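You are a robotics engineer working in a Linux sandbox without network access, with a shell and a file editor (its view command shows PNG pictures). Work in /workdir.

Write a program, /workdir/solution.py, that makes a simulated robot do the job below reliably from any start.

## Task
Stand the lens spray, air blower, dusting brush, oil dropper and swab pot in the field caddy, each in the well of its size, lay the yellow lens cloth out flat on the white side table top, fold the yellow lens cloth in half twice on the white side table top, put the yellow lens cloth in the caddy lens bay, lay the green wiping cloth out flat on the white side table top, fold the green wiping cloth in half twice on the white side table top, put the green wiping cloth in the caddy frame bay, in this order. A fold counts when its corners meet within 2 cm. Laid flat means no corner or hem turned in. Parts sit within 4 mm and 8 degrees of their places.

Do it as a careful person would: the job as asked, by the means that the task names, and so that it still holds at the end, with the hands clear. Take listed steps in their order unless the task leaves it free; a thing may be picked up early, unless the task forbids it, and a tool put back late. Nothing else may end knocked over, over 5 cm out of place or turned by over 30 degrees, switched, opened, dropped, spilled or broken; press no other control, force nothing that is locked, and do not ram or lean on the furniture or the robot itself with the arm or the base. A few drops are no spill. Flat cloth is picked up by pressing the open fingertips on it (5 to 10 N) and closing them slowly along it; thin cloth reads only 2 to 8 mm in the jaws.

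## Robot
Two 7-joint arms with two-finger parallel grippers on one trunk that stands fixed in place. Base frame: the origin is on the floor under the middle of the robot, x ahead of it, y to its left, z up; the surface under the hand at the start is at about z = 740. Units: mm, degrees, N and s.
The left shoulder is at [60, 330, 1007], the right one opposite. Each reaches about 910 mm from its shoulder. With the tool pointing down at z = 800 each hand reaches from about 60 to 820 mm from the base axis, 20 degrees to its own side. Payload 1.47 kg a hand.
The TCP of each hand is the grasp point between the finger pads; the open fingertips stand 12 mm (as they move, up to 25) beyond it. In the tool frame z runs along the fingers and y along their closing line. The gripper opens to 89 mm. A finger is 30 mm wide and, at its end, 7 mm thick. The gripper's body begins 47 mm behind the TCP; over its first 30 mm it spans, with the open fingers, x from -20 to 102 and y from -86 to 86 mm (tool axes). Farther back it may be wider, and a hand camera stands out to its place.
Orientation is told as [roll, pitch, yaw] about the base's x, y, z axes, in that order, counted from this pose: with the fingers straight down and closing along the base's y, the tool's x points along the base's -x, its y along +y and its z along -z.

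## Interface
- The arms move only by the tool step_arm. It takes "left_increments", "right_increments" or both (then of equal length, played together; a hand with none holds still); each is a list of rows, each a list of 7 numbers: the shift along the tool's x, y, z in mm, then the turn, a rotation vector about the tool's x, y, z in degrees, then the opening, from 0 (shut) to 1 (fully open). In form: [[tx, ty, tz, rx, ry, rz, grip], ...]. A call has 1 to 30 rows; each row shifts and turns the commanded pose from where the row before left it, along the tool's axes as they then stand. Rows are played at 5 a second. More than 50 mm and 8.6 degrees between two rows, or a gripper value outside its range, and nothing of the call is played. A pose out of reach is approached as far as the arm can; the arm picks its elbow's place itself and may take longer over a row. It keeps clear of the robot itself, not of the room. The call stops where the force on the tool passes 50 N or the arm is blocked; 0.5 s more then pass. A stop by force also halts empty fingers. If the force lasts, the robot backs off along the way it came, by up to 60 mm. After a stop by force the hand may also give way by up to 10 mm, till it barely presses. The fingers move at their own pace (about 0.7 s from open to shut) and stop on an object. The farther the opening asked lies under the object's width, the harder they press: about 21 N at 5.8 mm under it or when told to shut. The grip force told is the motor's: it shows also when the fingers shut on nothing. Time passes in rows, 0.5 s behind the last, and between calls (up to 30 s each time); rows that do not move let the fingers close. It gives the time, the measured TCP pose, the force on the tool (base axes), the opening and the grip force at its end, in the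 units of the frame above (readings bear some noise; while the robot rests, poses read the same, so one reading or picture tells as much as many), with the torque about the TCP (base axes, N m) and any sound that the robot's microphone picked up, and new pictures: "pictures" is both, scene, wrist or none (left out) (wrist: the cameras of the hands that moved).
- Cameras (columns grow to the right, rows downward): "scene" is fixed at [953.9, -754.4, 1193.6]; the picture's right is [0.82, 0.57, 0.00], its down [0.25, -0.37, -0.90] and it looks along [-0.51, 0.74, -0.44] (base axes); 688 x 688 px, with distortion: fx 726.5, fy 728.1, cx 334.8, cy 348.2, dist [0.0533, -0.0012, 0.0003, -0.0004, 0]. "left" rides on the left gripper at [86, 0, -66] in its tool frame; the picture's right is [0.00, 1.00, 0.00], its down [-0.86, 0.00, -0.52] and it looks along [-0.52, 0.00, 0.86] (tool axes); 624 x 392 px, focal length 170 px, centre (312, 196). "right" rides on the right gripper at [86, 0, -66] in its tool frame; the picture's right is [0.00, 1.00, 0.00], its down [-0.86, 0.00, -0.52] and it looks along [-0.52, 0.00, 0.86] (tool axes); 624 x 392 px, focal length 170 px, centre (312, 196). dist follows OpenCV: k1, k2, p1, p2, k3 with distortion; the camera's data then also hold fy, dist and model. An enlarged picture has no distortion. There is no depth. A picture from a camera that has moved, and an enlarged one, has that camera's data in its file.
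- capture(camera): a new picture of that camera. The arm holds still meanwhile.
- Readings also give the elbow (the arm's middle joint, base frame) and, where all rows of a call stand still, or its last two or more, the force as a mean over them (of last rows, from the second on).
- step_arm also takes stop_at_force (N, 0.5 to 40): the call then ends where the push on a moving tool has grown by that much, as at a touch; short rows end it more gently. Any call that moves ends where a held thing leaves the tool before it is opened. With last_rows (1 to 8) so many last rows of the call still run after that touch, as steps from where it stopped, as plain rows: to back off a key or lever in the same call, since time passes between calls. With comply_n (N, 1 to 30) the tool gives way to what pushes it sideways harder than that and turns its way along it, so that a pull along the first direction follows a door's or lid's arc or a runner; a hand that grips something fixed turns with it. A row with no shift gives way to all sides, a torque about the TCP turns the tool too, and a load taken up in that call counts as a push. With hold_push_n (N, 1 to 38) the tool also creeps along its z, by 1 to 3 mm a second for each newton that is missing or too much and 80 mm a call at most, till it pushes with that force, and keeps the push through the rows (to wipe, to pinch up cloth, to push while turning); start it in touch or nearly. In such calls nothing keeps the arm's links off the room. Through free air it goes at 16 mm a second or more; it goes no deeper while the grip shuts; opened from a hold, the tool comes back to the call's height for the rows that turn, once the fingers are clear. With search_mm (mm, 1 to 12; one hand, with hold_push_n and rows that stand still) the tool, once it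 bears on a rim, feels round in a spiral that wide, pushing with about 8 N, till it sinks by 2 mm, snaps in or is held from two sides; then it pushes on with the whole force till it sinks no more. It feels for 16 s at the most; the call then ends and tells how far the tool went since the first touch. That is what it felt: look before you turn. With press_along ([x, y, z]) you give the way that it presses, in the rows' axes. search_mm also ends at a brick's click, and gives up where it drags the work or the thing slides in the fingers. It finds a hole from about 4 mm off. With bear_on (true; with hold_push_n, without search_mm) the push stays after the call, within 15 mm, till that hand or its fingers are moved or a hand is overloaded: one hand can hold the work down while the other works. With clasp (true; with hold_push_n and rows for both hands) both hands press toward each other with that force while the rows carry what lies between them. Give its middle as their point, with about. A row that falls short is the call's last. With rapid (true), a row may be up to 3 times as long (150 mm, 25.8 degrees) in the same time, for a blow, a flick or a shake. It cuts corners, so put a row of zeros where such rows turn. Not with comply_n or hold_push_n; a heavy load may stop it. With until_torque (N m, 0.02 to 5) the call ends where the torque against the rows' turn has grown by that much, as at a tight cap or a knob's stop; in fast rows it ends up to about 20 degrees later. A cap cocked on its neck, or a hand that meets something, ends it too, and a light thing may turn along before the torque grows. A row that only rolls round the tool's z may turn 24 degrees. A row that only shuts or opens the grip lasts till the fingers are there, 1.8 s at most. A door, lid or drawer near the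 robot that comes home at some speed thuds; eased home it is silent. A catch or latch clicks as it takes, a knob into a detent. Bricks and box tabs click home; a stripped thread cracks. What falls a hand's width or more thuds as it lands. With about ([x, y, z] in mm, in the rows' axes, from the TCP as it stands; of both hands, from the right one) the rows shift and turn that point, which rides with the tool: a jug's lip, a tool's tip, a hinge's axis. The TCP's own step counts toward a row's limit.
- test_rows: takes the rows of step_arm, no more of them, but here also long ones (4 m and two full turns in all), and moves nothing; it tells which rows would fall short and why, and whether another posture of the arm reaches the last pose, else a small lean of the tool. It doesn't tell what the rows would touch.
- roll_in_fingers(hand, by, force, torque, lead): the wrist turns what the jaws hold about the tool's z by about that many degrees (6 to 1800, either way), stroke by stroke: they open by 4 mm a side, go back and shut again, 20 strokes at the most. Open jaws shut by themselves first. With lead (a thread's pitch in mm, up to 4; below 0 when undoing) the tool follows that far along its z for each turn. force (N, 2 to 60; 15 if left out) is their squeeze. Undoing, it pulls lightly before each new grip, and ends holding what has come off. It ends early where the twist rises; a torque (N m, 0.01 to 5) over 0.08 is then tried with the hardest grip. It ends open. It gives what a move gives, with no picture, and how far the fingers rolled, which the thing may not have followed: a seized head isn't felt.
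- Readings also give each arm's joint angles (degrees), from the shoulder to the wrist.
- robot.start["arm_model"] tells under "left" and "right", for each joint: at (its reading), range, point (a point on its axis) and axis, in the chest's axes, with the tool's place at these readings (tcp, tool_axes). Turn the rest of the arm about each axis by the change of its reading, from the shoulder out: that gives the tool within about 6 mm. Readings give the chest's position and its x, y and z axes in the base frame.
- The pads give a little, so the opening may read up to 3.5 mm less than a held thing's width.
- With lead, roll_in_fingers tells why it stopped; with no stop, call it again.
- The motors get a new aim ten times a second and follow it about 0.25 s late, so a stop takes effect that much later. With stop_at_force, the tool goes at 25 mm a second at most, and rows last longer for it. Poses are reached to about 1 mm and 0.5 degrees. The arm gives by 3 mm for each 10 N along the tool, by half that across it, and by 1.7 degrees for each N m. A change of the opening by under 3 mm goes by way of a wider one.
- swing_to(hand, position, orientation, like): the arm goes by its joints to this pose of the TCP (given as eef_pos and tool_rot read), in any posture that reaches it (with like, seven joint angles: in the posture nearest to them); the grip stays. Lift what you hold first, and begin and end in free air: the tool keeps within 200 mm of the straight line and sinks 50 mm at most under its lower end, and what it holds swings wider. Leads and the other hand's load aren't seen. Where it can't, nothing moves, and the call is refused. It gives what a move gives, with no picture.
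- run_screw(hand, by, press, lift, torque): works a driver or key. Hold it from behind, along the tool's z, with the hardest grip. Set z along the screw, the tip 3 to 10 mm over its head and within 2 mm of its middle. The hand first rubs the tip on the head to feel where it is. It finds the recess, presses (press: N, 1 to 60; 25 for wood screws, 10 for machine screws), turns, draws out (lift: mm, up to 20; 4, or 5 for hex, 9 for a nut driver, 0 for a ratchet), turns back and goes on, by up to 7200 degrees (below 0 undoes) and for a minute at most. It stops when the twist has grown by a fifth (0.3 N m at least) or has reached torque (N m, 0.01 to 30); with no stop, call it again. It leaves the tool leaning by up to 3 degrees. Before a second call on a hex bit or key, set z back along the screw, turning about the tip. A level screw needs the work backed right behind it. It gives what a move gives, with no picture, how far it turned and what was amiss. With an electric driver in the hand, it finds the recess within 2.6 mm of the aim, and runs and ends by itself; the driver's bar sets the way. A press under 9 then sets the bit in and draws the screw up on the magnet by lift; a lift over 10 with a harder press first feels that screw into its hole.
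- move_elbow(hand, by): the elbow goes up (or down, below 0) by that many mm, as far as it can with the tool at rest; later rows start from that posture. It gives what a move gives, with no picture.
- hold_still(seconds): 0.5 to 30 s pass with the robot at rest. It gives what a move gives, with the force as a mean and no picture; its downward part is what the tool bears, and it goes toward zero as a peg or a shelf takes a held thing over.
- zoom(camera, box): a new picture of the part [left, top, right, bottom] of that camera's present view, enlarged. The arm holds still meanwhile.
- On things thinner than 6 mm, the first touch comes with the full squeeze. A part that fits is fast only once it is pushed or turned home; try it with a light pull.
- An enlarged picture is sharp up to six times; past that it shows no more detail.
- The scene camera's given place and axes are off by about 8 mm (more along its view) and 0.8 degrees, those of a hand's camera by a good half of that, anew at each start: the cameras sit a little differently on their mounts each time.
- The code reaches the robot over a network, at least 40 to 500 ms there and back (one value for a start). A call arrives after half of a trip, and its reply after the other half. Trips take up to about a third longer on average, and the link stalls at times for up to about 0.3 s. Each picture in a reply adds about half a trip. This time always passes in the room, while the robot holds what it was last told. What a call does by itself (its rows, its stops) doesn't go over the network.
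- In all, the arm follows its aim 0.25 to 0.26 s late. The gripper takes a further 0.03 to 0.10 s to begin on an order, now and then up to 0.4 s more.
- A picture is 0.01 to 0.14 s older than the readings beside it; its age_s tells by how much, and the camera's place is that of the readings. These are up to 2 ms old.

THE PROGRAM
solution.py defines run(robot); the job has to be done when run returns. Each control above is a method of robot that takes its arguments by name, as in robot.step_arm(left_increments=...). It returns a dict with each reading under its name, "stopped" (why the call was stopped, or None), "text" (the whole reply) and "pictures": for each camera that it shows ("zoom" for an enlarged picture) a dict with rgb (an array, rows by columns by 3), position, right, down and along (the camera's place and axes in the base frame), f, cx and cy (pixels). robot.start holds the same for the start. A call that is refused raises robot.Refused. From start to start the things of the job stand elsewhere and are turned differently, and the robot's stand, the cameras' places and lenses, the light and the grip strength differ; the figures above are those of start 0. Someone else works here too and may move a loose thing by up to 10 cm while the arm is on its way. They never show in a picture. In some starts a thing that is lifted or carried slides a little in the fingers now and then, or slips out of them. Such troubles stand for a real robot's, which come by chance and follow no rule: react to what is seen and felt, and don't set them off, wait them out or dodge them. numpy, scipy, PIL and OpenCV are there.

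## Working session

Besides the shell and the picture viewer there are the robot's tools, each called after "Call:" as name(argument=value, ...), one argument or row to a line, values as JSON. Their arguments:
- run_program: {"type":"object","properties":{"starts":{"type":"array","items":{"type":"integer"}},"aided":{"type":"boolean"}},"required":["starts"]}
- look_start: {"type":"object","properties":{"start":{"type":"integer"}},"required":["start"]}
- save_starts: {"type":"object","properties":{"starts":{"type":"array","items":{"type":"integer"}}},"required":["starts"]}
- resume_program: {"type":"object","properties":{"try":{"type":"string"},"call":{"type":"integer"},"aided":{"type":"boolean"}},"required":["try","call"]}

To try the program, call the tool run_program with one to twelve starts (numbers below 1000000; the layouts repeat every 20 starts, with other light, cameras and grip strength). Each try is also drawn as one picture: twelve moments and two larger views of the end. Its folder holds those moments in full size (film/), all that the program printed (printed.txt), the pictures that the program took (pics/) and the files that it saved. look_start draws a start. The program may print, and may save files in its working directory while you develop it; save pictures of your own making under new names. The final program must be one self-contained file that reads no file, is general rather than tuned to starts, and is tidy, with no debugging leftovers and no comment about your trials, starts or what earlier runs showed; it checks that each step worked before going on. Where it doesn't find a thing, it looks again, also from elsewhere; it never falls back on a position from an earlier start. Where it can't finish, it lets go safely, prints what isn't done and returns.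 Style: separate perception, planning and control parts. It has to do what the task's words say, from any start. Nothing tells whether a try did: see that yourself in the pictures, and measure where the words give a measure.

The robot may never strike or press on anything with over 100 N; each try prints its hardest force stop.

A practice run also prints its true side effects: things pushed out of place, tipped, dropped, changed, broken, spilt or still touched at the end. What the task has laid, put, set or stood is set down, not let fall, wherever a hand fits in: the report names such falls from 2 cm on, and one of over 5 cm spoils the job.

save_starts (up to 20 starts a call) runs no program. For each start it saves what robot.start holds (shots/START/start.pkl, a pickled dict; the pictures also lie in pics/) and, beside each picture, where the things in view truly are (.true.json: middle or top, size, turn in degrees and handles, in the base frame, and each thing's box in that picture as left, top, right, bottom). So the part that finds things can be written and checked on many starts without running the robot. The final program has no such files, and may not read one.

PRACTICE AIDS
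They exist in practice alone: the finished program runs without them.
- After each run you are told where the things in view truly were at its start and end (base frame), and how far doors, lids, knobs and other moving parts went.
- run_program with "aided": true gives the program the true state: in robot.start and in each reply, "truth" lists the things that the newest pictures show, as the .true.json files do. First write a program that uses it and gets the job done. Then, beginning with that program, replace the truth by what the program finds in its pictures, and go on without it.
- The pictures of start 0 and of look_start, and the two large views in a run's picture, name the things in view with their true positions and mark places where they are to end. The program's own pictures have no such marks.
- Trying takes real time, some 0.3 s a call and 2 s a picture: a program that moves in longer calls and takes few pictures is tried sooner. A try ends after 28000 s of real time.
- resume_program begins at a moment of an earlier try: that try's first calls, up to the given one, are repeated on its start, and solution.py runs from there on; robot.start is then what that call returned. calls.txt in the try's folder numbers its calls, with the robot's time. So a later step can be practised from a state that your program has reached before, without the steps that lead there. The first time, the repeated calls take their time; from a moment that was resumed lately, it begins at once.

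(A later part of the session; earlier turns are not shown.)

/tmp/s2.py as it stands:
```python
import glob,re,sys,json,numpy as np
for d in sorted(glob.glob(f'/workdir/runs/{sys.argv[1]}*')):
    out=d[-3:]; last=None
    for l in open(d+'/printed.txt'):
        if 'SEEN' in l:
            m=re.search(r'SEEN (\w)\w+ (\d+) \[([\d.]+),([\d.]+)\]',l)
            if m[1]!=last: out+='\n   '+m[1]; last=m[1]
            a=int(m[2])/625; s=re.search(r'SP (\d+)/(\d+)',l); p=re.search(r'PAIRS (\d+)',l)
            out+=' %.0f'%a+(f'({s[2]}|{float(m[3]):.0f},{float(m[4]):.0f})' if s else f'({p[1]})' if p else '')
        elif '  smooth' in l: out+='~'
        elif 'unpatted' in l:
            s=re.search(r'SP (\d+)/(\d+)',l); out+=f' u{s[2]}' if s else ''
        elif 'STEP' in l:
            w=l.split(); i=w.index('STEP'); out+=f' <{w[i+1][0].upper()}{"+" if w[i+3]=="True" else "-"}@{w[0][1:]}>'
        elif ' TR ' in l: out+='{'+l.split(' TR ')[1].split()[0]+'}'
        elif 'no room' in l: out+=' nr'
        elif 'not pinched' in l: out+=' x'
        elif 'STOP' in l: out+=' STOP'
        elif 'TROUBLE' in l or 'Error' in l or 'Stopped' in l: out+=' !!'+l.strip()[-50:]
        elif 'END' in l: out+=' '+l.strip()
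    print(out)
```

```bash
cd /workdir; python3 /tmp/s2.py 083
```

```text
240
   y 26 41 43 STOP 28 37 74 95~ 95 48(10) <H+@197> 25(20|126,134) <Q+@211>{G44} u18 25(17|128,132) <E+@224> 26(11|131,134) <P+@237>{P46/1.4}
   g 26 58 76 88 98~ 99 51(8) <H+@325> 27(15|133,135) <Q+@339>{G44} u15 26(11|130,133) <E+@352> 27(26|136,138) <P+@365>{P46/1.0} [365 t777 r1852] END
241
   y 26 44 45 94~ 90~ 90 97~ 98~ 97 98~ 98 51(13) <H+@183> 26(34|127,141) <Q+@197>{G56} u30 26(31|128,137) <E+@210> 27(45|136,136) <P+@223>{P46/1.0}
   g 27 57 71 87 102 51(7) <H+@294> 27(16|129,137) <Q+@308>{G44} u11 26(10|128,134) <E+@321> 28(23|136,138) <P+@334>{P46/1.0} [334 t764 r1819] END
243
   y 26 STOP 31 42 91~ 90 36 53 96~ 97~ 96 95~~~~ 98 50(15) <H+@242> 26(37|132,138) <Q+@256>{G44} u27 26(29|130,136) <E+@269> 28(32|132,137) <P+@282>{P46/1.4}
   g 26 56 69 97~ 97~ 97 96~ 96~ 93 96~ 97~ 96 99~~ 100 50(19) <H+@424> 27(33|130,141) <Q+@438>{G44} u22 27(26|130,135) <E+@451> 27(23|132,144) <P+@464>{P46/1.4} [464 t1117 r2314] END
244
   y 26 45 49 93~ 95~ 95 96~~ 98~ 10 27 47 63 90~~ 95~~ 95 92~ 97 50(14) <H+@318> 26(25|132,133) <Q+@332>{G44} u21 26(21|133,134) <E+@345> 27(25|133,137) <P+@358>{P46/1.0} [358 t800 r1889] END
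245
   y 26 43 50 94~ 96~ 96 94~ STOP~ 96~~ 96 95~ 97 51(24) <H+@220> 28(65|145,154) <Q-@234>{G56} 28(65|145,153) 54 84 93~ 95~ STOP~ 95 96~~ 99~ 99 97~ 98 49(12) <H+@380> 28(42|140,146) <Q+@394>{G44} u31 28(32|135,146) <E+@407> 30(41|145,151) <P-@420>{P36/1.5} [420 t1007 r2106] END
246
   y 26 39 34 52 82 99~ 99 51(24) <H+@195> 27(21|129,137) <Q+@209>{G44} u19 26(18|129,136) <E+@222> 30(42|144,149) <P-@235>{P36/1.5} 30(42|145,150) 21(75|103,180) 39 53 50 81 81 93~ 94~~~ 95 97~ 96~~ 97 50(10) <H+@444> 26(16|128,131) <Q+@458>{G56} u25 26(14|127,131) <E+@471> 28(32|138,144) <P+@484>{P36/1.5} [484 t1025 r2220] END
248 STOP STOP
   y 27 45 40 STOP STOP 52 72 69 69 78 78 94~ 94~ 92 !!OUBLE the yellow lens cloth could not be laid flat [498 t1138 r2048] END
250
   y 27 42 47 89 93~~ 96~ 99 51(25) <H+@187> 26(36|128,136) <Q+@202>{G44} u39 26(28|129,135) <E+@215> 29(49|138,146) <P+@229>{P36/1.5}
   g 27 57 72 98~ 98~ 98 97~ 98~ 99 99~ 101 51(4) <H+@390> 26(10|130,131) <Q+@404>{G56} u11 26(11|131,135) <E+@417> 26(12|133,138) <P+@430>{P36/1.5} [430 t915 r1936] END
251
   y 26 45 59 97~~ 100 51(7) <H+@168> 29(56|148,152) <Q-@182>{G44} 29(56|148,152) 30(78|143,164) 37 46 51 52 52 37 77 29 !!OUBLE the yellow lens cloth could not be laid flat [346 t747 r1801] END
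252
   y 26 39 34 57 93~ 94~ 94 97~ 98 50(9) <H+@208> 28(37|132,149) <Q-@222>{G44} 28(37|132,149) 31(40) 44 94~ 96~ 95 97~~ 98 50(8) <H+@325> 28(27|131,146) <Q+@339>{G56} u26 28(27|130,144) <E+@352> 29(42|132,149) <P-@366>{P46/1.0} [366 t775 r1782] END
254
   y 26 39 47 97~~ 99 51(9) <H+@149> 27(49|130,146) <Q+@163>{G44} 27(49|131,146) 37 72 94~ 96~~ 97 97~ 99 51(11) <H+@265> 32(31) <Q-@279>{G44} 32(31) 70 96~~~ 98 51(10) <H+@339> 26(23|134,135) <Q+@353>{G56} u27 27(30|137,140) <E+@366> 34 <P-@381>{P46/1.4} [381 t834 r1915] END
257
   y 26 33 37 79 97~ 98 50(42) <H+@171> 26(13|127,135) <Q+@185>{G56} u17 26(15|128,136) <E+@199> 28(25|135,136) <P+@212>{P36/1.5}
   g 27 56 75 98~~ 99 51(13) <H+@297> 26(11|130,130) <Q+@312>{G56} u18 26(19|129,132) <E+@325> 28(7|135,137) <P+@340>{P36/1.5} [340 t733 r1666] END
```

```bash
cd /workdir; cat src/h_cloths.py src/e_plan2.py src/d_cloth.py src/i_job.py
```

```text
# ======================================================================================
# Control: laying out, folding and stowing the cloths
# ======================================================================================

FOLDING_TRIES, LAYING_TRIES = 4, 12


class ClothWork:
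    """Every move hangs a cloth from the fingers and lays it down along a slope, so that it trails flat."""

    def __init__(self, arms, lookout):
        self.arms, self.lookout, self.scene = arms, lookout, lookout.scene
        self.random = np.random.default_rng(0)
        self.place, self.missed, self.lays = None, [], 0

    def stow(self, cloth):
        """Lays a cloth flat, folds it twice and puts it in its bay; begins anew where a step miscarries."""
        self.place, self.lays = self.scene.heaps.pop(cloth).frame.origin, 0
        outline = self.look(cloth)
        for _ in range(FOLDING_TRIES):
            outline = self.lay_flat(cloth, outline)
            for step, worked in ((self.halve, Outline.is_halved), (self.quarter, Outline.is_quartered),
                                 (self.even_corners, Outline.is_quartered),
                                 (self.put_in_bay, lambda seen: self.in_bay(cloth, seen))):
                outline, done = self.attempt(cloth, step, outline)
                done = done and worked(outline)
                note('STEP', step.__name__, done, done)
                if not done:
                    break
            else:
                return
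        raise Trouble(f"the {cloth.name} did not keep its folds")

    def look(self, cloth):
        outline = self.lookout.cloth_outline(cloth, self.place)
        self.place = outline.middle
        note('SEEN', cloth.colour, outline.area, outline.size, length(outline.corners() - outline.box), true_state(cloth), spreads(cloth))
        return outline

    def attempt(self, cloth, step, outline):
        """Does a step, again if its pinch came up empty. Gives the new outline and whether it was done."""
        for _ in range(3):
            try:
                done = step(cloth, outline)
            except Blocked:
                return self.look(cloth), False
            outline = self.look(cloth)
            if done:
                break
        return outline, done

    def lay_flat(self, cloth, outline):
        """Hangs the cloth out by two corners, or draws it out by one to bare some, until it lies flat."""
        memory, vain = Memory([], []), 3 * (outline.area < 0.4 * CLOTH_SIDE ** 2)
        for count in range(LAYING_TRIES):

            def luck():
                return self.random.uniform(0.0, np.clip(0.3 * (count - 5), 0.01, 1.0))

            pair = vain < 3 and plan_pair(outline, self.scene, memory, luck)
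            pinches = pair or plan_single(outline, self.scene, memory, luck)
            if pinches is None:
                raise Trouble(f"the {cloth.name} lies out of reach")
            if self.pinch(pinches, twice=True):
                with contextlib.suppress(Blocked):
                    memory = Memory((self.hang_out if pair else self.draw_out)(outline, pinches), [])
            else:
                memory.missed.extend(pinches[hand].pose.pos[:2] for hand in self.missed)
            before, outline, self.lays = outline, self.look(cloth), self.lays + 1
            for _ in range(2):
                if outline.is_spread() and not outline.is_flat(worn=-0.7):
                    outline = self.smooth_corners(cloth, outline)
                if outline.is_flat(worn=np.clip((self.lays - 3) / 4, 0, 1)):
                    return outline
            vain = vain + 1 if pair and outline.area < min(0.6 * CLOTH_SIDE ** 2, 1.12 * before.area) else 0
        raise Trouble(f"the {cloth.name} could not be laid flat")

    def smooth_corners(self, cloth, outline):
        """Strokes the short corners outward: one finger holds the cloth down, and the other one skims
        it as the jaws open."""
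        arms, missing = self.arms, outline.corners() - outline.box
        short = length(missing) > max(11, 0.6 * length(missing).max())
        for corner, way in zip(outline.box[short], unit(missing[short])):
            hand, pinch = plan_smoothing(corner, unit(unit(outline.middle - corner) + 1.2 * way), self.scene)
            note('  smooth', hand, corner)
            if hand and self.press_on({hand: pinch}, 5.0):
                pose, gaps = arms.pose[hand], (*np.linspace(pinch.gap, 86, 12)[1:], 86)
                arms.play({hand: [(raised(shifted_by(pose, pinch.anchor * (pinch.gap - gap) / 2),
                                          pose.pos[2] + fingertip(gap) - fingertip(pinch.gap)), gap)
                                  for gap in gaps]}, hold_push_n=5.0)
                arms.go(hand, raised(arms.pose[hand], 850))
        return self.look(cloth) if short.any() else outline

    def empty(self, hands, least=0.85):
        return [hand for hand in hands if self.arms.opening(hand) < least]

    def held(self, hands):
        return {hand: self.arms.pose[hand] for hand in hands}

    def move(self, *keys, **options):
        """Takes the hands through these sets of poses, and on to the last if the cloth slips on the way.
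        If they meet something, they lay the cloth down in the lane instead."""
        routes = {hand: [key[hand] for key in keys] for hand in keys[0]}
        for _ in range(3):
            stopped = self.arms.follow(routes, eased=True, **options)
            if not stopped:
                return
            if "left the tool" not in stopped:
                break
            routes = {hand: route[-1:] for hand, route in routes.items()}
        poses, self.place = self.held(routes), lane_place(self.scene, 150, 460)
        keys = [moved(poses, place, z) for place, z in ((middle_of(poses), 960), (self.place, 960), (self.place, 785))]
        self.arms.follow({hand: [key[hand] for key in keys] for hand in poses}, eased=True)
        self.release(poses, CORNER_GAP)
        raise Blocked

    def press_on(self, pinches, push):
        """Sets the open fingertips down. False if the hands don't get there."""
        arms, gap = self.arms, next(iter(pinches.values())).gap
        if len(pinches) == 1:
            self.lookout.free_hand(*pinches)
        arms.follow({hand: [arms.lifted(hand, 900), within_reach(hand, raised(pinch.pose, 900))]
                     for hand, pinch in pinches.items()}, gap=gap)
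        arms.follow({hand: [raised(pinch.pose, 810), raised(pinch.pose, pinch.pose.pos[2] + 18), pinch.pose]
                     for hand, pinch in pinches.items()}, rest=1)
        if not all(arms.reached(hand, pinch.pose) for hand, pinch in pinches.items()):
            note('  not reached', [arms.position(hand) - pinch.pose.pos for hand, pinch in pinches.items()])
            return False
        arms.set_gaps(pinches, gap, 3, hold_push_n=push)
        return True

    def gather(self, pinches, push):
        """Shuts the fingers slowly while they press on the cloth."""
        arms = self.arms
        for _ in range(3):
            wide = max(map(arms.opening, pinches))
            gaps = [*np.linspace(wide, 8, int(wide / 5) + 1)[1:], 0.0, 0.0, 0.0, 0.0]
            arms.play({hand: sweep(arms.pose[hand], pinch, wide, gaps) for hand, pinch in pinches.items()},
                      hold_push_n=push)
            if not arms.reply["stopped"] or max(map(arms.opening, pinches)) < 6.0:
                return
            note('  late', [arms.opening(hand) for hand in pinches])

    def pinch(self, pinches, push=7.0, in_turn=False, twice=False):
        """Gathers cloth between the fingers. False, and up again, unless each hand has got some."""
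        arms, gap, self.missed = self.arms, next(iter(pinches.values())).gap, list(pinches)
        if not self.press_on(pinches, push):
            return False
        if in_turn:
            self.gather({"left": pinches["left"]}, push)
            arms.set_gaps(["right"], gap, 3, hold_push_n=push)
        self.gather({"right": pinches["right"]} if in_turn else pinches, push)
        note('  pinched', [(arms.opening(hand), arms.position(hand)) for hand in pinches])
        roomy = len(pinches) == 1 or length(arms.position("left") - arms.position("right")) > 125
        for hand in self.empty(pinches, 1.5) if twice and roomy else []:
            wider = wider_pinch(hand, pinches[hand], self.scene)
            if wider is not None:
                arms.go(hand, raised(arms.pose[hand], wider.pose.pos[2] + 22), gap=wider.gap, step=8)
                arms.go(hand, raised(wider.pose, wider.pose.pos[2] + 22), wider.pose, rest=1)
                arms.set_gaps([hand], wider.gap, 3, hold_push_n=10.0)
                self.gather({hand: wider}, 10.0)
                note('  again', hand, arms.opening(hand))
        self.missed = self.empty(pinches)
        if not self.missed:
            return True
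        note('  not pinched')
        self.release(pinches, gap, spread=twice)
        return False

    def release(self, hands, gap, spread=0.0):
        """Opens the fingers and lifts them. With spread 1, only the outer fingers of two hands move."""
        arms, poses = self.arms, self.held(hands)
        middle = middle_of(poses)
        note('  release', [(arms.opening(hand), arms.position(hand)) for hand in hands])
        arms.play({hand: [(shifted_by(pose, spread * unit(pose.pos[:2] - middle) * each / 2), each)
                          for each in (gap / 3, gap * 2 / 3, gap, gap)] for hand, pose in poses.items()})
        arms.follow({hand: [drawn_back(arms.pose[hand], 50)] for hand in hands}, step=25)

    def pat(self, hand, pose):
        """Presses down, with the nearly shut fingers, what they have just gathered."""
        self.arms.go(hand, raised(pose, 835), raised(pose, 835), raised(pose, 795), gap=12.0, step=14)
        self.arms.go(hand, raised(pose, 762), stop_at_force=4.0)
        self.arms.go(hand, raised(pose, 830))

    def draw_out(self, outline, pinches):
        """Lifts a heap by one tip and lays it, tip first, across the lane. Gives where that ends up."""
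        (hand, pinch), near = next(iter(pinches.items())), lane_place(self.scene, 30, 310)
        start, end = near + (((10, 200), (260, -80)) if hand == "left" else ((20, -100), (270, 60)))
        while reach_margin(hand, pose_at(end, 820, bearing(end - SHOULDER[hand][:2]))) < 25:
            start, end = start - (10, 0), end - (10, 0)
        poses = self.held(pinches)
        heading = pinch.pose.heading + bearing(start - end) - bearing(pinch.anchor)
        turn = easy_heading(hand, (start + end) / 2, heading) - poses[hand].heading
        self.move(carried(poses, (poses[hand].pos[:2] + outline.middle) / 2, max(900, poses[hand].pos[2])),
                  carried(poses, (outline.middle + start) / 2, 1060, turn / 2),
                  carried(poses, start, 1130, turn), rest=1)
        self.move(carried(poses, start + 0.1 * (end - start), 1090, turn),
                  carried(poses, end + 0.1 * (start - end), 790, turn), carried(poses, end, LAID_Z, turn))
        self.release(pinches, CORNER_GAP)
        self.place = (start + end) / 2
        return [end]

    def hang_out(self, outline, pinches):
        """Lifts a cloth by two tips, draws the hem between them taut and lays it along the lane.
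        Gives where they end up."""
        arms, poses = self.arms, self.held(HANDS)
        left, right = (poses[hand].pos[:2] for hand in HANDS)
        middle, turn = (left + right) / 2, wrap(90 - bearing(left - right))
        away = trails_toward_robot(outline, left, right)
        run = edge_run(self.scene, 235, 300) if away else homeward_run(self.scene)
        start = lane_place(self.scene, 60, 340) if away else run[0][0]
        self.move(carried(poses, (middle + outline.middle) / 2, 880, 0.2 * turn, tilted=1.0),
                  carried(poses, middle + 0.7 * (start - middle), 1020, 0.7 * turn, tilted=0.6),
                  carried(poses, start, 1040, turn), rest=2)
        taut = carried(poses, start, 1040, turn, max(230, length(left - right)))
        arms.follow({hand: [pose] for hand, pose in taut.items()}, step=3, stop_at_force=2.0)
        span = length((arms.position("left") - arms.position("right"))[:2]) - 6
        note('  span', length(left - right), span, turn, 'away' if away else 'home', [arms.opening(hand) for hand in HANDS])
        holding = [hand for hand in HANDS if hand not in self.empty(HANDS)]
        if len(holding) == 1:
            self.lookout.free_hand(*holding)
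            return self.draw_out(outline, {hand: pinches[hand] for hand in holding})
        self.move(*(carried(poses, place + (0, max(span / 2 - 90, 0)), z, turn, span) for place, z in run))
        held = [arms.position(hand)[:2] for hand in HANDS]
        self.release(HANDS, CORNER_GAP, spread=1.0)
        self.place = run[-1][0] + 110 * unit(start - run[-1][0])
        return held

    def halve(self, cloth, outline):
        """Lifts the cloth by its middle line, so that its halves hang together, and lays it down."""
        if not self.pinch(plan_halving(outline)):
            return False
        poses, run = self.held(HANDS), wall_run(self.scene)
        turn = self.scene.caddy.angle - poses["right"].heading
        self.move(*(carried(poses, place, z, share * turn, tilted=1.0) for place, z, share in
                    ((middle_of(poses), 850, 0), (middle_of(poses), 920, 0.5), (*run[0], 1))), step=30, rest=2)
        note('  hangs', hang_state(self.arms, cloth))
        self.move(*(carried(poses, place, z, turn, tilted=1.0) for place, z in run[1:]), step=30)
        self.release(HANDS, 20.0)
        self.place = run[-1][0] - (0, 45)
        return True

    def lay_along(self, hands, lift, run, gap, cloth, lean=0.0):
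        """Lifts a cloth that is held by a line across the lane, and lays it away from the robot."""
        poses = self.held(hands)
        turn = self.scene.caddy.angle - 90 - poses["right"].heading
        keys = [moved(poses, middle_of(poses) + (ahead, 0), z, share * turn) for ahead, z, share in lift]
        keys += [leant(moved(poses, place, z, turn), lean) for place, z in run]
        keys = [leant_to_fit(key, self.scene.blocks(), gap) for key in keys]
        self.move(*keys[:len(lift) + 1], step=32, rest=2)
        note('  hangs', hang_state(self.arms, cloth), [key["right"].roll for key in keys])
        self.move(*keys[len(lift) + 1:], step=30)
        self.release(hands, gap)
        self.place = run[-1][0] + 45 * unit(run[0][0] - run[-1][0])

    def quarter(self, cloth, outline, **k):
        """Folds the halved cloth in the same way across."""
        if not self.pinch(plan_quartering(outline, **k), push=10.0, in_turn=True):
            return False
        self.lay_along(HANDS, ((0, 850, 0), (0, 915, 0.5)), short_edge_run(self.scene), 20.0, cloth, lean=-27.0)
        return True

    def even_corners(self, cloth, outline):
        """Nudges the quartered cloth's loose corners together from both sides, and pats them down."""
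< truncated lines 267-406 >
...ther in, or None."""
    tips = sorted(outline.tips(), key=lambda tip: is_near(tip, memory.held) - tip_worth(tip, memory) - luck())
    inner = sorted(outline.points[::max(outline.area // 12, 1)], key=lambda _: luck())
    for tip in tips + [Tip(place, outline.middle - place, 0.0) for place in inner]:
        for turn, hand in itertools.product((0, 45, -45, 90), HANDS):
            line = bearing(tip.inward) + turn
            heading = easy_heading(hand, tip.place, line + 90, 180)
            for pinch in pinches_near(hand, outline, tip.place, line, heading, 13, scene):
                note('  single', hand, tip.place)
                return {hand: pinch}
    return None


def middle_of(poses):
    return np.mean([pose.pos[:2] for pose in poses.values()], axis=0)


def moved(poses, middle, z, turn=0.0):
    """The poses of hands that hold a cloth, moved as one to have their middle there, and turned."""
    return {hand: pose_at(middle + turned(turn) @ (pose.pos[:2] - middle_of(poses)), z,
                          pose.heading + turn, pose.tilt, pose.roll) for hand, pose in poses.items()}


def drawn_back(pose, by):
    return pose._replace(pos=pose.pos - by * tool_axes(*pose[1:])[:, 2])


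def leant(poses, angle):
    """The hands swung about their fingertips, so that the fingers point this much farther ahead."""
    result = {}
    for hand, pose in poses.items():
        axes = Rotation.from_euler("y", -angle, degrees=True) * Rotation.from_matrix(tool_axes(*pose[1:]))
        heading, dip, roll = axes.as_euler("ZYX", degrees=True)
        tips = drawn_back(pose, -fingertip(0)).pos
        swung = Pose(tips, pose.heading + wrap(heading - pose.heading), -dip, wrap(roll - 180.0))
        result[hand] = drawn_back(swung, fingertip(0))
    return result


def leant_to_fit(poses, blocks, gap):
    """Hands that are side by side, leant as far as reach and room need."""
    def fit(trial):
        return min(min(reach_margin(hand, pose) / 2, clearance(pose, gap, blocks), 6)
                   for hand, pose in trial.items())

    trials = [leant(poses, angle) for angle in sorted(range(-39, 40, 3), key=abs)]
    return next((trial for trial in trials if fit(trial) == 6), None) or max(trials, key=fit)


def carried(poses, middle, z, turn=0.0, span=None, tilted=0.0):
    """The hands moved, set this far apart, and left with this share of their tilt or as much as their
    reach needs. Close hands lean their wrists apart."""
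    result = {}
    for hand, pose in moved(poses, middle, z, turn).items():
        arm = pose.pos[:2] - middle if span is None else unit(pose.pos[:2] - middle) * span / 2
        roll = -unit(arm) @ toward(pose.heading + 90) * (1 - tilted) * np.clip((80 - length(arm)) / 3, 0, 12)
        result[hand] = within_reach(hand, pose_at(middle + arm, z, pose.heading, tilted * pose.tilt, roll))
    return result


def edge_run(scene, drop, end):
    """The places and heights by which a cloth that hangs `drop` under the TCP is let down beside the
    table and drawn up over its edge, to `end` past that. The edge combs its corners out behind it."""
    low = TABLE_Z + drop - 70
    stations = ((-35, TABLE_Z + drop + 50), (-35, low), (20, max(low - 40, 805)), (0.75 * drop, 793), (end, LAID_Z - 2))
    return [(lane_place(scene, past), z) for past, z in stations]


def homeward_run(scene):
    """The places and heights by which a hanging cloth is laid toward the robot. The run begins nearly
    level, so that the hem is drawn out behind."""
    end = lane_place(scene, 30, 345)
    stations = ((700 - end[0], 1040), (700 - end[0], 995), (265, 965), (40, 785), (0, LAID_Z - 2))
    return [(end + (before, 0), z) for before, z in stations]


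def plan_smoothing(corner, inward, scene):
    """A hand with nearly shut fingers a little way in from a corner. They lean so that the inner one bears."""
    spot = corner + 84 * inward
    for hand in sorted(HANDS, key=lambda each: length(SHOULDER[each][:2] - spot)):
        for tilt in (0, 10, 20):
            heading = easy_heading(hand, spot, bearing(inward) + 90, 180)
            pinch = pinch_at(spot, heading, 6.0, inward, tilt=tilt, roll=-1.5 * inward @ toward(heading + 90))
            if is_free(hand, shifted_by(pinch.pose, -40 * inward), FULL_GAP, scene.blocks()):
                return hand, pinch
    return None, None


def plan_halving(outline):
    """Pinches at the middles of a flat cloth's near and far edges."""
    near, far = np.add(outline.middle_line(0.0), (0.0, -1.0))
    inward, heading = 14.0 * unit(far - near), bearing(far - near)
    tilt = within_reach("right", pose_at(far - inward, 905, heading), (0, 10, 15, 20)).tilt
    return {"left": pinch_at(near + inward, heading, 34.0, tilt=tilt / 2),
            "right": pinch_at(far - inward, heading, 34.0, tilt=tilt)}


def wall_run(scene):
    """The places and heights by which a cloth that hangs by its middle line is drawn over the caddy's
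    side, which combs its corners out behind it, and laid in the lane."""
    x = np.clip(scene.caddy.to_local((450, scene.caddy.origin[1]))[0], -85, -35)
    end = np.clip(185 - scene.caddy.to_base((x, CADDY_SIZE[1] / 2))[1], 170, 210)
    stations = ((-30, 935), (-30, 882), (20, 850), (70, 800), (110, 778), (end, LAID_Z - 2))
    return [(scene.caddy.to_base((x, CADDY_SIZE[1] / 2 + past)), z) for past, z in stations]


def short_edge_run(scene):
    """The like, over the table's near edge, for the second fold."""
    stations = ((-28, 920), (-28, 828), (20, 808), (100, 786), (max(205, 470 - lane_place(scene)[0]), LAID_Z + 6))
    return [(lane_place(scene, past) - (0, 40 * (past < 50)), z) for past, z in stations]


def plan_quartering(outline, gap=56.0):
    """Pinches at the middles of a halved cloth's long edges. The wrists lean apart."""
    hems, fold = np.add(outline.middle_line(90.0), (-3.0, 0.0))
    across = unit(fold - hems)
    return {"left": pinch_at(fold - 9 * across, bearing(across), gap, tilt=-25),
            "right": pinch_at(hems + 18 * across, bearing(-across), gap, tilt=-15)}


def plan_evening(outline):
    """A pinch with a finger on each side of a quartered cloth's loose corners, on its near right."""
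    tip, inward = outline.corner_toward(toward(-135))
    return pinch_at(tip + 10 * inward, bearing(inward), 80.0)


def plan_lifting(outline, inner=36.0, drag=1.5):
    """A pinch round a quartered cloth's far edge, its last fold. The inner finger bears well in on the
    cloth, and the outer one, which is lower, sweeps all its layers up against it."""
    near, far = outline.middle_line(0.0)
    inward = unit(near - far)
    right = turned(90) @ inward
    return {"right": pinch_at(far + (inner / 2 - 9) * inward + 18 * right, bearing(right), inner + 14, drag * inward, roll=-5.0)}


def bay_run(scene, cloth, inner=36.0, drag=1.5):
    """The places and heights by which a hanging, quartered cloth is drawn over the near wall of its bay."""
    stations = ((-30, 935), (-30, 885), (20, 850), (70, 805), (100, 787), (168 - inner, LAID_Z + CADDY_FLOOR + 2))
    return [(scene.caddy.to_base(np.add(cloth.bay, (past - BAY_SIZE[0] / 2, -13))), z) for past, z in stations]


# ======================================================================================
# Perception: the cloths
# ======================================================================================

# A point that juts out of an outline, the way in from it, and how likely it is a bare corner of the cloth.
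Tip = namedtuple("Tip", "place inward likely")


class Outline:
    """The shape that a cloth shows from above, with its brightness, on a 1 mm grid from `origin` on."""

    def __init__(self, contour, grey, origin):
        self.mask = cv2.drawContours(np.zeros(grey.shape, np.uint8), [contour], 0, 1, -1)
        self.grey, self.origin, self.rim = grey, origin, contour[:, 0, ::-1] + origin
        self.points = np.argwhere(self.mask) + origin
        self.middle, self.area = self.points.mean(axis=0), len(self.points)
        self._depths = cv2.distanceTransform(self.mask, cv2.DIST_L2, 5)
        box = cv2.minAreaRect(self.rim.astype(np.float32))
        self.box, self.size = cv2.boxPoints(box).astype(float), np.sort(box[1])

    def _at(self, image, points):
        cells = np.moveaxis(np.asarray(points) - self.origin, -1, 0)
        return ndimage.map_coordinates(image, cells, order=1)

    def depth(self, points):
        """How far inside the outline each point lies."""
        return self._at(self._depths, points)

    def openings(self, radius):
        """The outline's inner angle at each point of its rim, judged within this radius."""
        disc = (length(plane_grid((-radius,) * 2, (radius + 1,) * 2, 1.0, 0.0)) <= radius) * 1.0
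        return 360 * self._at(cv2.filter2D(self.mask.astype(np.float32), -1, disc / disc.sum()), self.rim)

    def creases(self, points):
        """How fast the cloth's brightness changes at these points, in per cent a millimetre."""
        inner = (self._depths > 3.5).astype(np.float32)
        light, weight = (cv2.GaussianBlur(image, (0, 0), 2.5) for image in (np.log(self.grey + 4) * inner, inner))
        return 100 * self._at(np.hypot(*np.gradient(light / np.maximum(weight, 1e-3))), points)

    def tips(self):
        """A bare corner is square and evenly lit; where a fold juts out, a crease runs into the tip."""
        near, far = self.openings(16), self.openings(36)
        inner = self.points[self.depth(self.points) > 5]
        jutting, creases, tips = 165.0 - (near + far) / 2, self.creases(inner), []
        while jutting.max() > 0 and len(tips) < 10:
            index = jutting.argmax()
            place = self.rim[index]
            close = creases[length(inner - place) < 18]
            doubt = (0.067 * (abs(near[index] - 100) + abs(far[index] - 94))
                     + 0.8 * np.log(np.percentile(close, 90) + 0.1 if len(close) > 5 else 4.0))
            inward = unit(self.points[length(self.points - place) < 30].mean(axis=0) - place)
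            tips.append(Tip(place, inward, float(1 / (1 + np.exp(doubt - 3.2)))))
            jutting[length(self.rim - place) < 40] = 0.0
        return tips

    def corners(self):
        """The points of the rim that reach farthest toward the corners of its box."""
        return self.rim[(self.rim @ unit(self.box - self.box.mean(axis=0)).T).argmax(axis=0)]

    def middle_line(self, way):
        """The two ends of the line that halves the outline and runs most nearly along this bearing."""
        middles = (self.box + np.roll(self.box, 1, axis=0)) / 2
        middle = middles.mean(axis=0)
        along = max(unit(middles - middle), key=lambda each: each @ toward(way))
        ends = (self.rim[abs((self.rim - middle) @ turned(90) @ along) < 25] - middle) @ along
        return [middle + np.median(ends[side * ends > 0]) * along for side in (-1, 1)]

    def corner_toward(self, way):
        """The tip of the corner that points most nearly this way, and the diagonal from it inward."""
        index = (self.box @ way).argmax()
        inward = unit(self.box[index - 2] - self.box[index])
        along = self.points @ inward
        end = self.points[along < along.min() + 20].mean(axis=0)
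        return end + (along.min() + 3 - end @ inward) * inward, inward

    def is_spread(self):
        return self.size[0] > CLOTH_SIDE - 22 and self.area > 0.88 * CLOTH_SIDE ** 2

    def is_flat(self, worn=1.0):
        """A corner or hem that is turned in shortens a side or a diagonal. So, a little, do the creases
        of a cloth that is worn (0 to 1) from handling."""
        corners = self.corners()
        return (length(corners - np.roll(corners, 1, axis=0)).min() > CLOTH_SIDE - 18 - 6 * worn
                and length(corners[:2] - corners[2:]).min() > (1.335 - 0.025 * worn) * CLOTH_SIDE
                and self.area > (0.95 - 0.03 * worn) * CLOTH_SIDE ** 2)

    def is_halved(self):
        return (abs(self.size - (CLOTH_SIDE / 2, CLOTH_SIDE)).max() < 14
                and self.area > 0.92 * self.size.prod())

    def is_quartered(self):
        return abs(self.size - CLOTH_SIDE / 2).max() < 22 and self.area > 0.8 * self.size.prod()


def over_table(table, points, margin):
    return (abs(table.to_local(points)) < TABLE_SIZE / 2 - margin).all(axis=-1)


def find_cloth(views, cloth, table):
    """Roughly where a cloth lies on the table, as its middle and radius, or None."""
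    points = table_grid(table, TABLE_Z + 10)
    seen = sum(view.sample(view.free, points) for view in views)
    votes = sum(view.sample(view.paint(cloth.colour) * view.free, points) for view in views)
    labels, count = ndimage.label(votes > 0.5 * np.maximum(seen, 1.0))
    patch = max((points[labels == label, :2] for label in range(1, count + 1)), key=len, default=[])
    if len(patch) < 120:
        return None
    return patch.mean(axis=0), float(np.percentile(length(patch - patch.mean(axis=0)), 90))


def find_outline(view, cloth, table, place):
    """A cloth's outline round a place seen from above (or None), and whether all of it shows."""
    grid = plane_grid(place[:2] - 330, place[:2] + 330, 1.0, place[2])
    mask = (view.sample(view.paint(cloth.colour), grid) > 0.5) & over_table(table, grid, -20)
    mask = cv2.morphologyEx(mask.astype(np.uint8), cv2.MORPH_CLOSE, np.ones((3, 3)))
    contours, _ = cv2.findContours(mask, cv2.RETR_EXTERNAL, cv2.CHAIN_APPROX_NONE)
    contour = max(contours, key=cv2.contourArea, default=None)
    if contour is None or cv2.contourArea(contour) < 2000:
        return None, False
    shown = ndimage.binary_erosion(view.sample(view.free, grid) > 0.99, np.ones((7, 7)))
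    whole = bool(shown[contour[:, 0, 1], contour[:, 0, 0]].all())
    return Outline(contour, view.sample(view.grey, grid), grid[0, 0, :2]), whole


# ======================================================================================
# The job
# ======================================================================================

def clear_hands(arms, lookout, tools):
    """Sets down whatever a hand still holds, and parks both hands."""
    for hand in HANDS:
        if arms.gap[hand] < arms.opening(hand) - 1.0:
            tools.give_up_load(hand)
    lookout.visit(FULL_GAP / 2, "none", **PARK)


def run(robot):
    arms = Arms(robot)
    lookout = Lookout(arms)
    tools, cloths = ToolWork(arms, lookout), ClothWork(arms, lookout)
    steps = [("look over the table", lookout.first_look),
             ("stand the five tools in their wells", tools.stand_in_wells)]
    steps += [(f"lay flat, fold and stow the {cloth.name}", functools.partial(cloths.stow, cloth))
              for cloth in CLOTHS]
    try:
        while steps:
            steps[0][1]()
            print("Done:", steps.pop(0)[0])
    except (Trouble, robot.Refused) as trouble:
        print("Stopped:", trouble)
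        for name, _ in steps:
            print("Not done:", name)
    clear_hands(arms, lookout, tools)
```

```bash
cd /workdir; sed -n 262,290p src/h_cloths.py; sed -n 1,118p src/e_plan2.py
```

```text
        self.lay_along(HANDS, ((0, 850, 0), (0, 915, 0.5)), short_edge_run(self.scene), 20.0, cloth, lean=-27.0)
        return True

    def even_corners(self, cloth, outline):
        """Nudges the quartered cloth's loose corners together from both sides, and pats them down."""
        pinch = plan_evening(outline)
        if not self.press_on({"right": pinch}, 3.0):
            return False
        self.arms.set_gaps(["right"], 24.0, 10, hold_push_n=3.0)
        self.release(["right"], pinch.gap)
        note('  unpatted', true_now(self.arms, cloth))
        self.pat("right", pinch.pose)
        return True

    def put_in_bay(self, cloth, outline, **k):
        """Lifts the quartered cloth by its last fold and lays it in its bay."""
        if not self.pinch(plan_lifting(outline, **k), push=6.0):
            return False
        lift = ((-10, 815, 0), (-55, 890, 0.3), (-60, 935, 0.6))
        self.lay_along(["right"], lift, bay_run(self.scene, cloth, **k), 16.0, cloth)
        return True

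    def in_bay(self, cloth, outline):
        if not self.lookout.check_caddy("right"):
            self.lookout.find_caddy()
        inside = abs(self.scene.caddy.to_local(outline.rim) - cloth.bay) < BAY_SIZE / 2 + 10
        return bool(inside.all()) and outline.is_quartered()


# ======================================================================================
# Planning: the cloths' ways
# ======================================================================================

LAID_Z = 772.0  # the TCP's height with shut fingertips just over the table
CORNER_GAP = 32.0

# Where a hand pinches: its pose, the jaws' gap, and the way toward the finger that stays in place.
Pinch = namedtuple("Pinch", "pose gap anchor")
# Where a cloth was let go last, and where pinches have come up empty since.
Memory = namedtuple("Memory", "held missed")


def pinch_at(xy, heading, gap, anchor=(0.0, 0.0), floor=0.0, tilt=0.0, roll=0.0):
    """A pinch whose fingertips bear on this place; tilted ones do so with a corner."""
    ahead, down = turned(-tilt) @ (-13 * np.sign(tilt), fingertip(gap))
    pose = pose_at(xy - ahead * toward(heading), TABLE_Z + floor + down + 7, heading, tilt, roll)
    return Pinch(pose, gap, np.array(anchor))


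def sweep(pose, pinch, wide, gaps):
    """The steps by which jaws that are this wide go through the gaps. The finger on the anchor's side
    stays in place, and the lower one keeps its height."""
    way = np.r_[pinch.anchor, -abs(np.sin(np.radians(pinch.pose.roll)))]
    return [(pose._replace(pos=pose.pos + way * (wide - max(gap, 2)) / 2), gap) for gap in gaps]


def lane_place(scene, past=0.0, least=-np.inf):
    """A place in the free strip beside the caddy, along which the cloths are laid: so far past the
    table's near edge, and at least so far ahead of the robot."""
    caddy_side = scene.caddy.to_base(box_corners(CADDY_SIZE))[:, 1].max()
    near_edge = scene.table.to_base((-TABLE_SIZE[0] / 2, 0))[0]
    return np.array([max(near_edge + past, least), caddy_side + 162])


def within_reach(hand, pose, tilts=(0, 10, -10, 20, -20, 30, -30, 40)):
    """The pose, tilted by as little more as brings it within reach, or else nearest to that."""
    return max((pose._replace(tilt=pose.tilt + tilt) for tilt in tilts),
               key=lambda trial: min(reach_margin(hand, trial), 8))


def pinches_near(hand, outline, tip, line, heading, margin, scene):
    """The pinch nearest to a tip that has both fingertips on the cloth, the inner one along `line`
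    from the outer one: at each tilt at which the hand can get there, the most upright first."""
    finger = (CORNER_GAP / 2 + 3.5) * toward(line)
    spots = outline.points[length(outline.points - tip) < 70]
    spots = spots[(np.minimum(outline.depth(spots + finger), outline.depth(spots - finger)) >= margin)
                  & over_table(scene.table, spots, 25)]
    if not len(spots):
        return []
    spot = spots[length(spots - tip).argmin()]
    if spot[1] > scene.table.origin[1] + TABLE_SIZE[1] / 2 - 95:
        return []
    in_caddy = (abs(scene.caddy.to_local(spot)) < CADDY_SIZE / 2).all()
    pinch, blocks = pinch_at(spot, heading, CORNER_GAP, toward(line), CADDY_FLOOR * in_caddy), scene.blocks()
    poses = [pinch.pose._replace(tilt=tilt) for tilt in (0, 10, -10, 20, -20, 30, -30)]
    return [pinch._replace(pose=pose) for pose in poses if is_free(hand, pose, CORNER_GAP, blocks)]


def is_free(hand, pose, gap, blocks):
    """Whether a hand can get to a pinch and has nothing but cloth between its fingers."""
    return reach_margin(hand, pose) >= 8 and all(clearance(pose, each, blocks) >= 6 for each in (gap, gap / 2, 0))


def wider_pinch(hand, pinch, scene):
    """A second try at a tip: wider, farther in, and with both fingers sweeping. None if there is no room."""
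    pose = shifted_by(pinch.pose, 9 * pinch.anchor)
    return Pinch(pose, 44.0, np.zeros(2)) if is_free(hand, pose, 44.0, scene.blocks()) else None


def is_near(tip, places):
    return any(length(tip.place - place) < 55 for place in places)


def tip_worth(tip, memory):
    """The log of the odds that a tip is a corner that can be pinched."""
    return np.log(tip.likely + 0.02) - sum(1.5 * is_near(tip, [place]) for place in memory.missed)


def pair_worth(outline, a, b, memory):
    """The log of the odds that two tips are neighbouring corners; less if they have just been held."""
    span, along = length(a.place - b.place), unit(b.place - a.place)
    across = (outline.points[::7] - a.place) @ turned(90) @ along
    beyond = min((across > 8).mean(), (across < -8).mean())
    facing = max(a.inward @ along, -b.inward @ along)
    again = (is_near(a, memory.held) and is_near(b, memory.held)) * (1 if outline.is_spread() else 5)
    return (tip_worth(a, memory) + tip_worth(b, memory) + (min(span, CLOTH_SIDE) - 165) / 60 - again
            - 0.3 * max(span - CLOTH_SIDE - 8, 0) - 8 * beyond - 5 * max(facing - 0.87, 0))


def trails_toward_robot(outline, left, right):
    """Whether a cloth held at these places trails toward the robot once the hands stand side by side."""
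    return (outline.middle - left) @ turned(90) @ (left - right) > 0


def plan_pair(outline, scene, memory, luck):
    """A Pinch for each hand, at the two tips by which the cloth is best hung out, or None."""
    heaped, choices = outline.area < 0.5 * CLOTH_SIDE ** 2, []
    for left, right in itertools.permutations(outline.tips(), 2):
        heading, worth = wrap(bearing(left.place - right.place) - 90), pair_worth(outline, left, right, memory)
        if abs(heading) < 110 and length(left.place - right.place) > 130 and worth > -6:
            worth += trails_toward_robot(outline, left.place, right.place) - abs(heading) / 250
            choices.append((worth + luck(), heading, left.place, right.place))
    for worth, heading, left, right in sorted(choices, key=lambda choice: -choice[0]):
        options = [pinches_near(hand, outline, tip, heading + side, heading, 13 if heaped else 9, scene)
                   for hand, tip, side in (("left", left, -90), ("right", right, 90))]
        for pair in sorted(itertools.product(*options), key=lambda two: sum(one.pose.tilt ** 2 for one in two)):
            poses = {hand: pinch.pose for hand, pinch in zip(HANDS, pair)}
            if arms_apart(poses) and length(poses["left"].pos - poses["right"].pos) > 118:
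                note('  pair', left, right, worth, 'best', max(c[0] for c in choices), 'h', heading, [p.pose.tilt for p in pair])
                return dict(zip(HANDS, pair))
    return None


def plan_single(outline, scene, memory, luck):
    """A Pinch for one hand, at a tip of the cloth if one can be got at, else farther in, or None."""
```

```bash
cd /workdir; cat /tmp/q5.py; python3 /tmp/q5.py 083
```

```text
import glob,re,sys,json,numpy as np
M=lambda s:[np.array(json.loads(x)) for x in re.findall(r'\[\[.*?\]\]',s)]
f=lambda M:' '.join('%3d,%3d'%tuple(r) for r in M)
QQ=[];FF=[];CC=[]
for d in sorted(glob.glob(f'/workdir/runs/{sys.argv[1]}*')):
    L=open(d+'/printed.txt').read().split('\n')
    for i,l in enumerate(L):
        seg=L[:i][::-1]; g=lambda k,n=0:[x for x in seg if k in x][n]
        if 'STEP quarter' in l:
            H2=M(g('hangs'))[-1]; Q=M(g('SEEN'))[-1]; A=M(g('SEEN',1))[-1]; B=M(g('SEEN',2))[-1]
            m=B.mean(0); o=np.lexsort((B[:,1]<m[1],B[:,0]>m[0]))
            dd=lambda M:np.array([M[o[1]]-M[o[0]],M[o[3]]-M[o[2]]])
            gaps=re.findall(r'\((\d+\.\d)\d ',g('pinched')); Q0=(Q-Q.mean(0))[o,:2]
            print(d[-3:],g('SEEN').split()[4][0],'F',f(dd(A)[:,:2]),'|Q',','.join(gaps).ljust(8),'hang',f(np.c_[-H2[o,2],H2[o,1]]),' land',f(Q0))
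            if abs(Q0).max()<30: QQ.append(Q0); FF.append(dd(A)[:,:2])
        if ' TR P' in l:
            a,b=M(l)[:2]; H=M(g('hangs'))[-1]; gaps=re.findall(r'\((\d+\.\d)\d ',g('pinched')); b0=(b-b.mean(0))[o,:2]
            print('       ',l.split(' TR ')[1].split()[0].ljust(3),gaps[0],' '*14,'hang',f(np.c_[-H[o,2],H[o,1]]),' bay ',f(b0))
            if abs(b0).max()<30: CC.append(b0-Q0)
for n,X in (('F',FF),('Q',QQ),('bay-Q',CC)): print(n,'mean',f(np.mean(X,0)),'sd',f(np.std(X,0)))
240 y F  -9,  1  -9,  5 |Q 2.1,3.2  hang 136,-53 129,-62 138,-56 124,-53  land  -6,  2  -2, -1  -5,  0  13, -2
        P46/1.4 9.6                hang 123,-39 115,-50 121,-50 115,-45  bay   -3,  4  -1, -1  -2, -2   6,  0
240 g F  -1, -5  -1, -4 |Q 3.5,8.0  hang 124,-60 115,-69 138,-67 122,-75  land   0,  4   0,  1  -7,  0   6, -6
        P46/1.0 8.3                hang 102,-63  88,-54 122,-60 113,-64  bay    0,  1  12, -3 -10,  1  -2,  0
241 y F  12, -5   6,  3 |Q 3.4,8.6  hang 140,-48 109,-67 136,-54 132,-60  land -12, 11  15, -7  -4,  1   0, -6
        P46/1.0 8.1                hang 136,-49  97,-51 135,-49 138,-53  bay  -10,  3  31, -5  -9,  2 -12,  0
241 g F  -3, -6  -1, -5 |Q 3.9,6.7  hang 125,-59 125,-65 129,-67 126,-66  land  -1,  6  -3,  3   0, -3   3, -6
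        P46/1.0 5.6                hang 111,-44  99,-56 123,-49 128,-51  bay    7,  3  10, -4  -6,  2 -11, -1
243 y F   7, -1  -3, -7 |Q 9.0,2.7  hang 126,-58 115,-65 153,-48 138,-52  land   7, -3  11, -7 -16, 12  -2, -1
        P46/1.4 8.9                hang 108,-41 104,-49 134,-48 139,-41  bay   12,  3  15, -2 -13,  0 -13,  0
243 g F  -2, -5 -10,-16 |Q 7.9,3.6  hang 140,-39 137,-50 142,-41 128,-55  land  -5,  9  -4,  1  -5,  8  14,-18
        P46/1.4 7.0                hang 100,-56  95,-61 117,-46 119,-44  bay    5, -3   8, -8  -6,  8  -7,  4
244 y F  -4,  1 -11,  0 |Q 6.5,5.2  hang 126,-62 123,-63 135,-70 113,-67  land  -1,  3  -5,  4  -7, -5  13, -2
        P46/1.0 3.1                hang 110,-37  88,-53 123,-51 116,-40  bay    0,  3  11, -5 -11, -6   0,  7
245 y F   4, -2   6, 22 |Q 10.5,9.4 hang 148, -8 114,-39 161,-15 136,-37  land -12, 18  24,-32 -18, 16   5, -3
245 y F   7,  5   1,-10 |Q 2.5,2.9  hang 129,-50 113,-43 153,-38 136,-58  land   3,  0  12,  9 -20, 12   3,-21
        P36/1.5 4.1                hang 105,-40  95,-22 133,-40 112,-61  bay    5,  2  12, 17 -21,  2   4,-22
246 y F  -5, -1  -9,-22 |Q 2.3,7.5  hang 134,-60 122,-74 143,-53 130,-67  land  -4,  5   7, -5  -8,  7   6, -6
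        P36/1.5 2.4                hang 129,-58 100,-76 136,-53 132,-52  bay   -5,  0  23,-10 -11,  6  -5,  4
246 y F   0,  2  -6, -1 |Q 3.2,2.9  hang 125,-66 110,-71 130,-62 123,-64  land  -6,  2   5,  0  -5,  0   5, -3
        P36/1.5 7.3                hang 132,-53 105,-66 133,-51 134,-46  bay   -6,  1  20, -9  -7,  3  -7,  5
250 y F  16,  6   7, -1 |Q 2.7,9.0  hang 143,-54 110,-61 139,-57 131,-61  land -12,  3  17,  0  -7,  1   1, -5
        P36/1.5 2.7                hang 136,-43  84,-52 137,-37 140,-29  bay  -10,  0  33,-11 -10,  5 -11,  7
250 g F   3,  0  -1,  0 |Q 4.9,3.9  hang 120,-77 102,-67 127,-65 127,-60  land  -5, -4   2,  1   0,  2   3,  1
        P36/1.5 8.3                hang 121,-49 107,-39 119,-41 125,-34  bay   -5, -5   5,  0   1,  1  -2,  4
251 y F   7,  1   1, -1 |Q 3.1,9.3  hang 161,-22 125,-55 152,-35 137,-66  land -16, 21  16, -6 -11, 10  11,-26
252 y F   9,  0   2,  1 |Q 3.4,5.8  hang 130,-15 104,-33 140,-59 137,-64  land  -9, 20  15,  8  -5,-12  -1,-15
252 y F   3, -3  -7, -2 |Q 9.7,8.6  hang 122,-63 114,-72 140,-72 123,-62  land   3,  4   9,  1 -17, -3   5, -1
        P46/1.0 8.8                hang 112,-47  92,-56 141,-50 129,-42  bay    5,  3  22, -3 -19, -2  -9,  2
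254 y F  -8, -5  -2, -3 |Q 2.3,9.1  hang 141,-47 124,-67 160,-30 140,-54  land   0,  4  14,-15 -17, 21   1, -9
254 y F   6, -9   8, -3 |Q 2.3,9.5  hang 170, 14 123,-34 174,  5 134,-64  land -19, 39  20,-18 -23, 29  23,-49
254 y F  -4, -6  -8, -4 |Q 2.9,7.9  hang 123,-63 112,-75 132,-62 115,-60  land  -4,  2   5, -9 -10,  5   9,  0
        P46/1.4 7.7                hang 211, 60 102,-58 189,114 136,-39  bay  -61,  2  28,-74  36,122  -3,-50
257 y F   0,  0 -38, 17 |Q 3.4,3.4  hang 125,-64 116,-65 127,-71 125,-57  land  -2,  4   1,  5   0, -7   2, -2
        P36/1.5 4.0                hang 135,-39 112,-49 132,-50 136,-42  bay   -7,  7  15, -3  -3, -5  -5,  1
257 g F  -1, -1  -7,  2 |Q 4.2,3.9  hang 124,-66 113,-76 130,-65 121,-59  land  -4,  1  -1, -3  -2,  2   7,  0
        P36/1.5 4.2                hang 120,-51 118,-54 119,-54 124,-36  bay   -1,  1  -2,  0   2, -3   0,  0
F mean   1, -1  -5, -2 sd   6,  3   9,  7
Q mean  -4,  5   6, -1  -7,  2   5, -7 sd   5,  6   7,  6   5,  7   4,  7
bay-Q mean   2, -1   9, -3  -1, -1 -10,  6 sd   3,  4   6,  5   3,  5   5,  5
```

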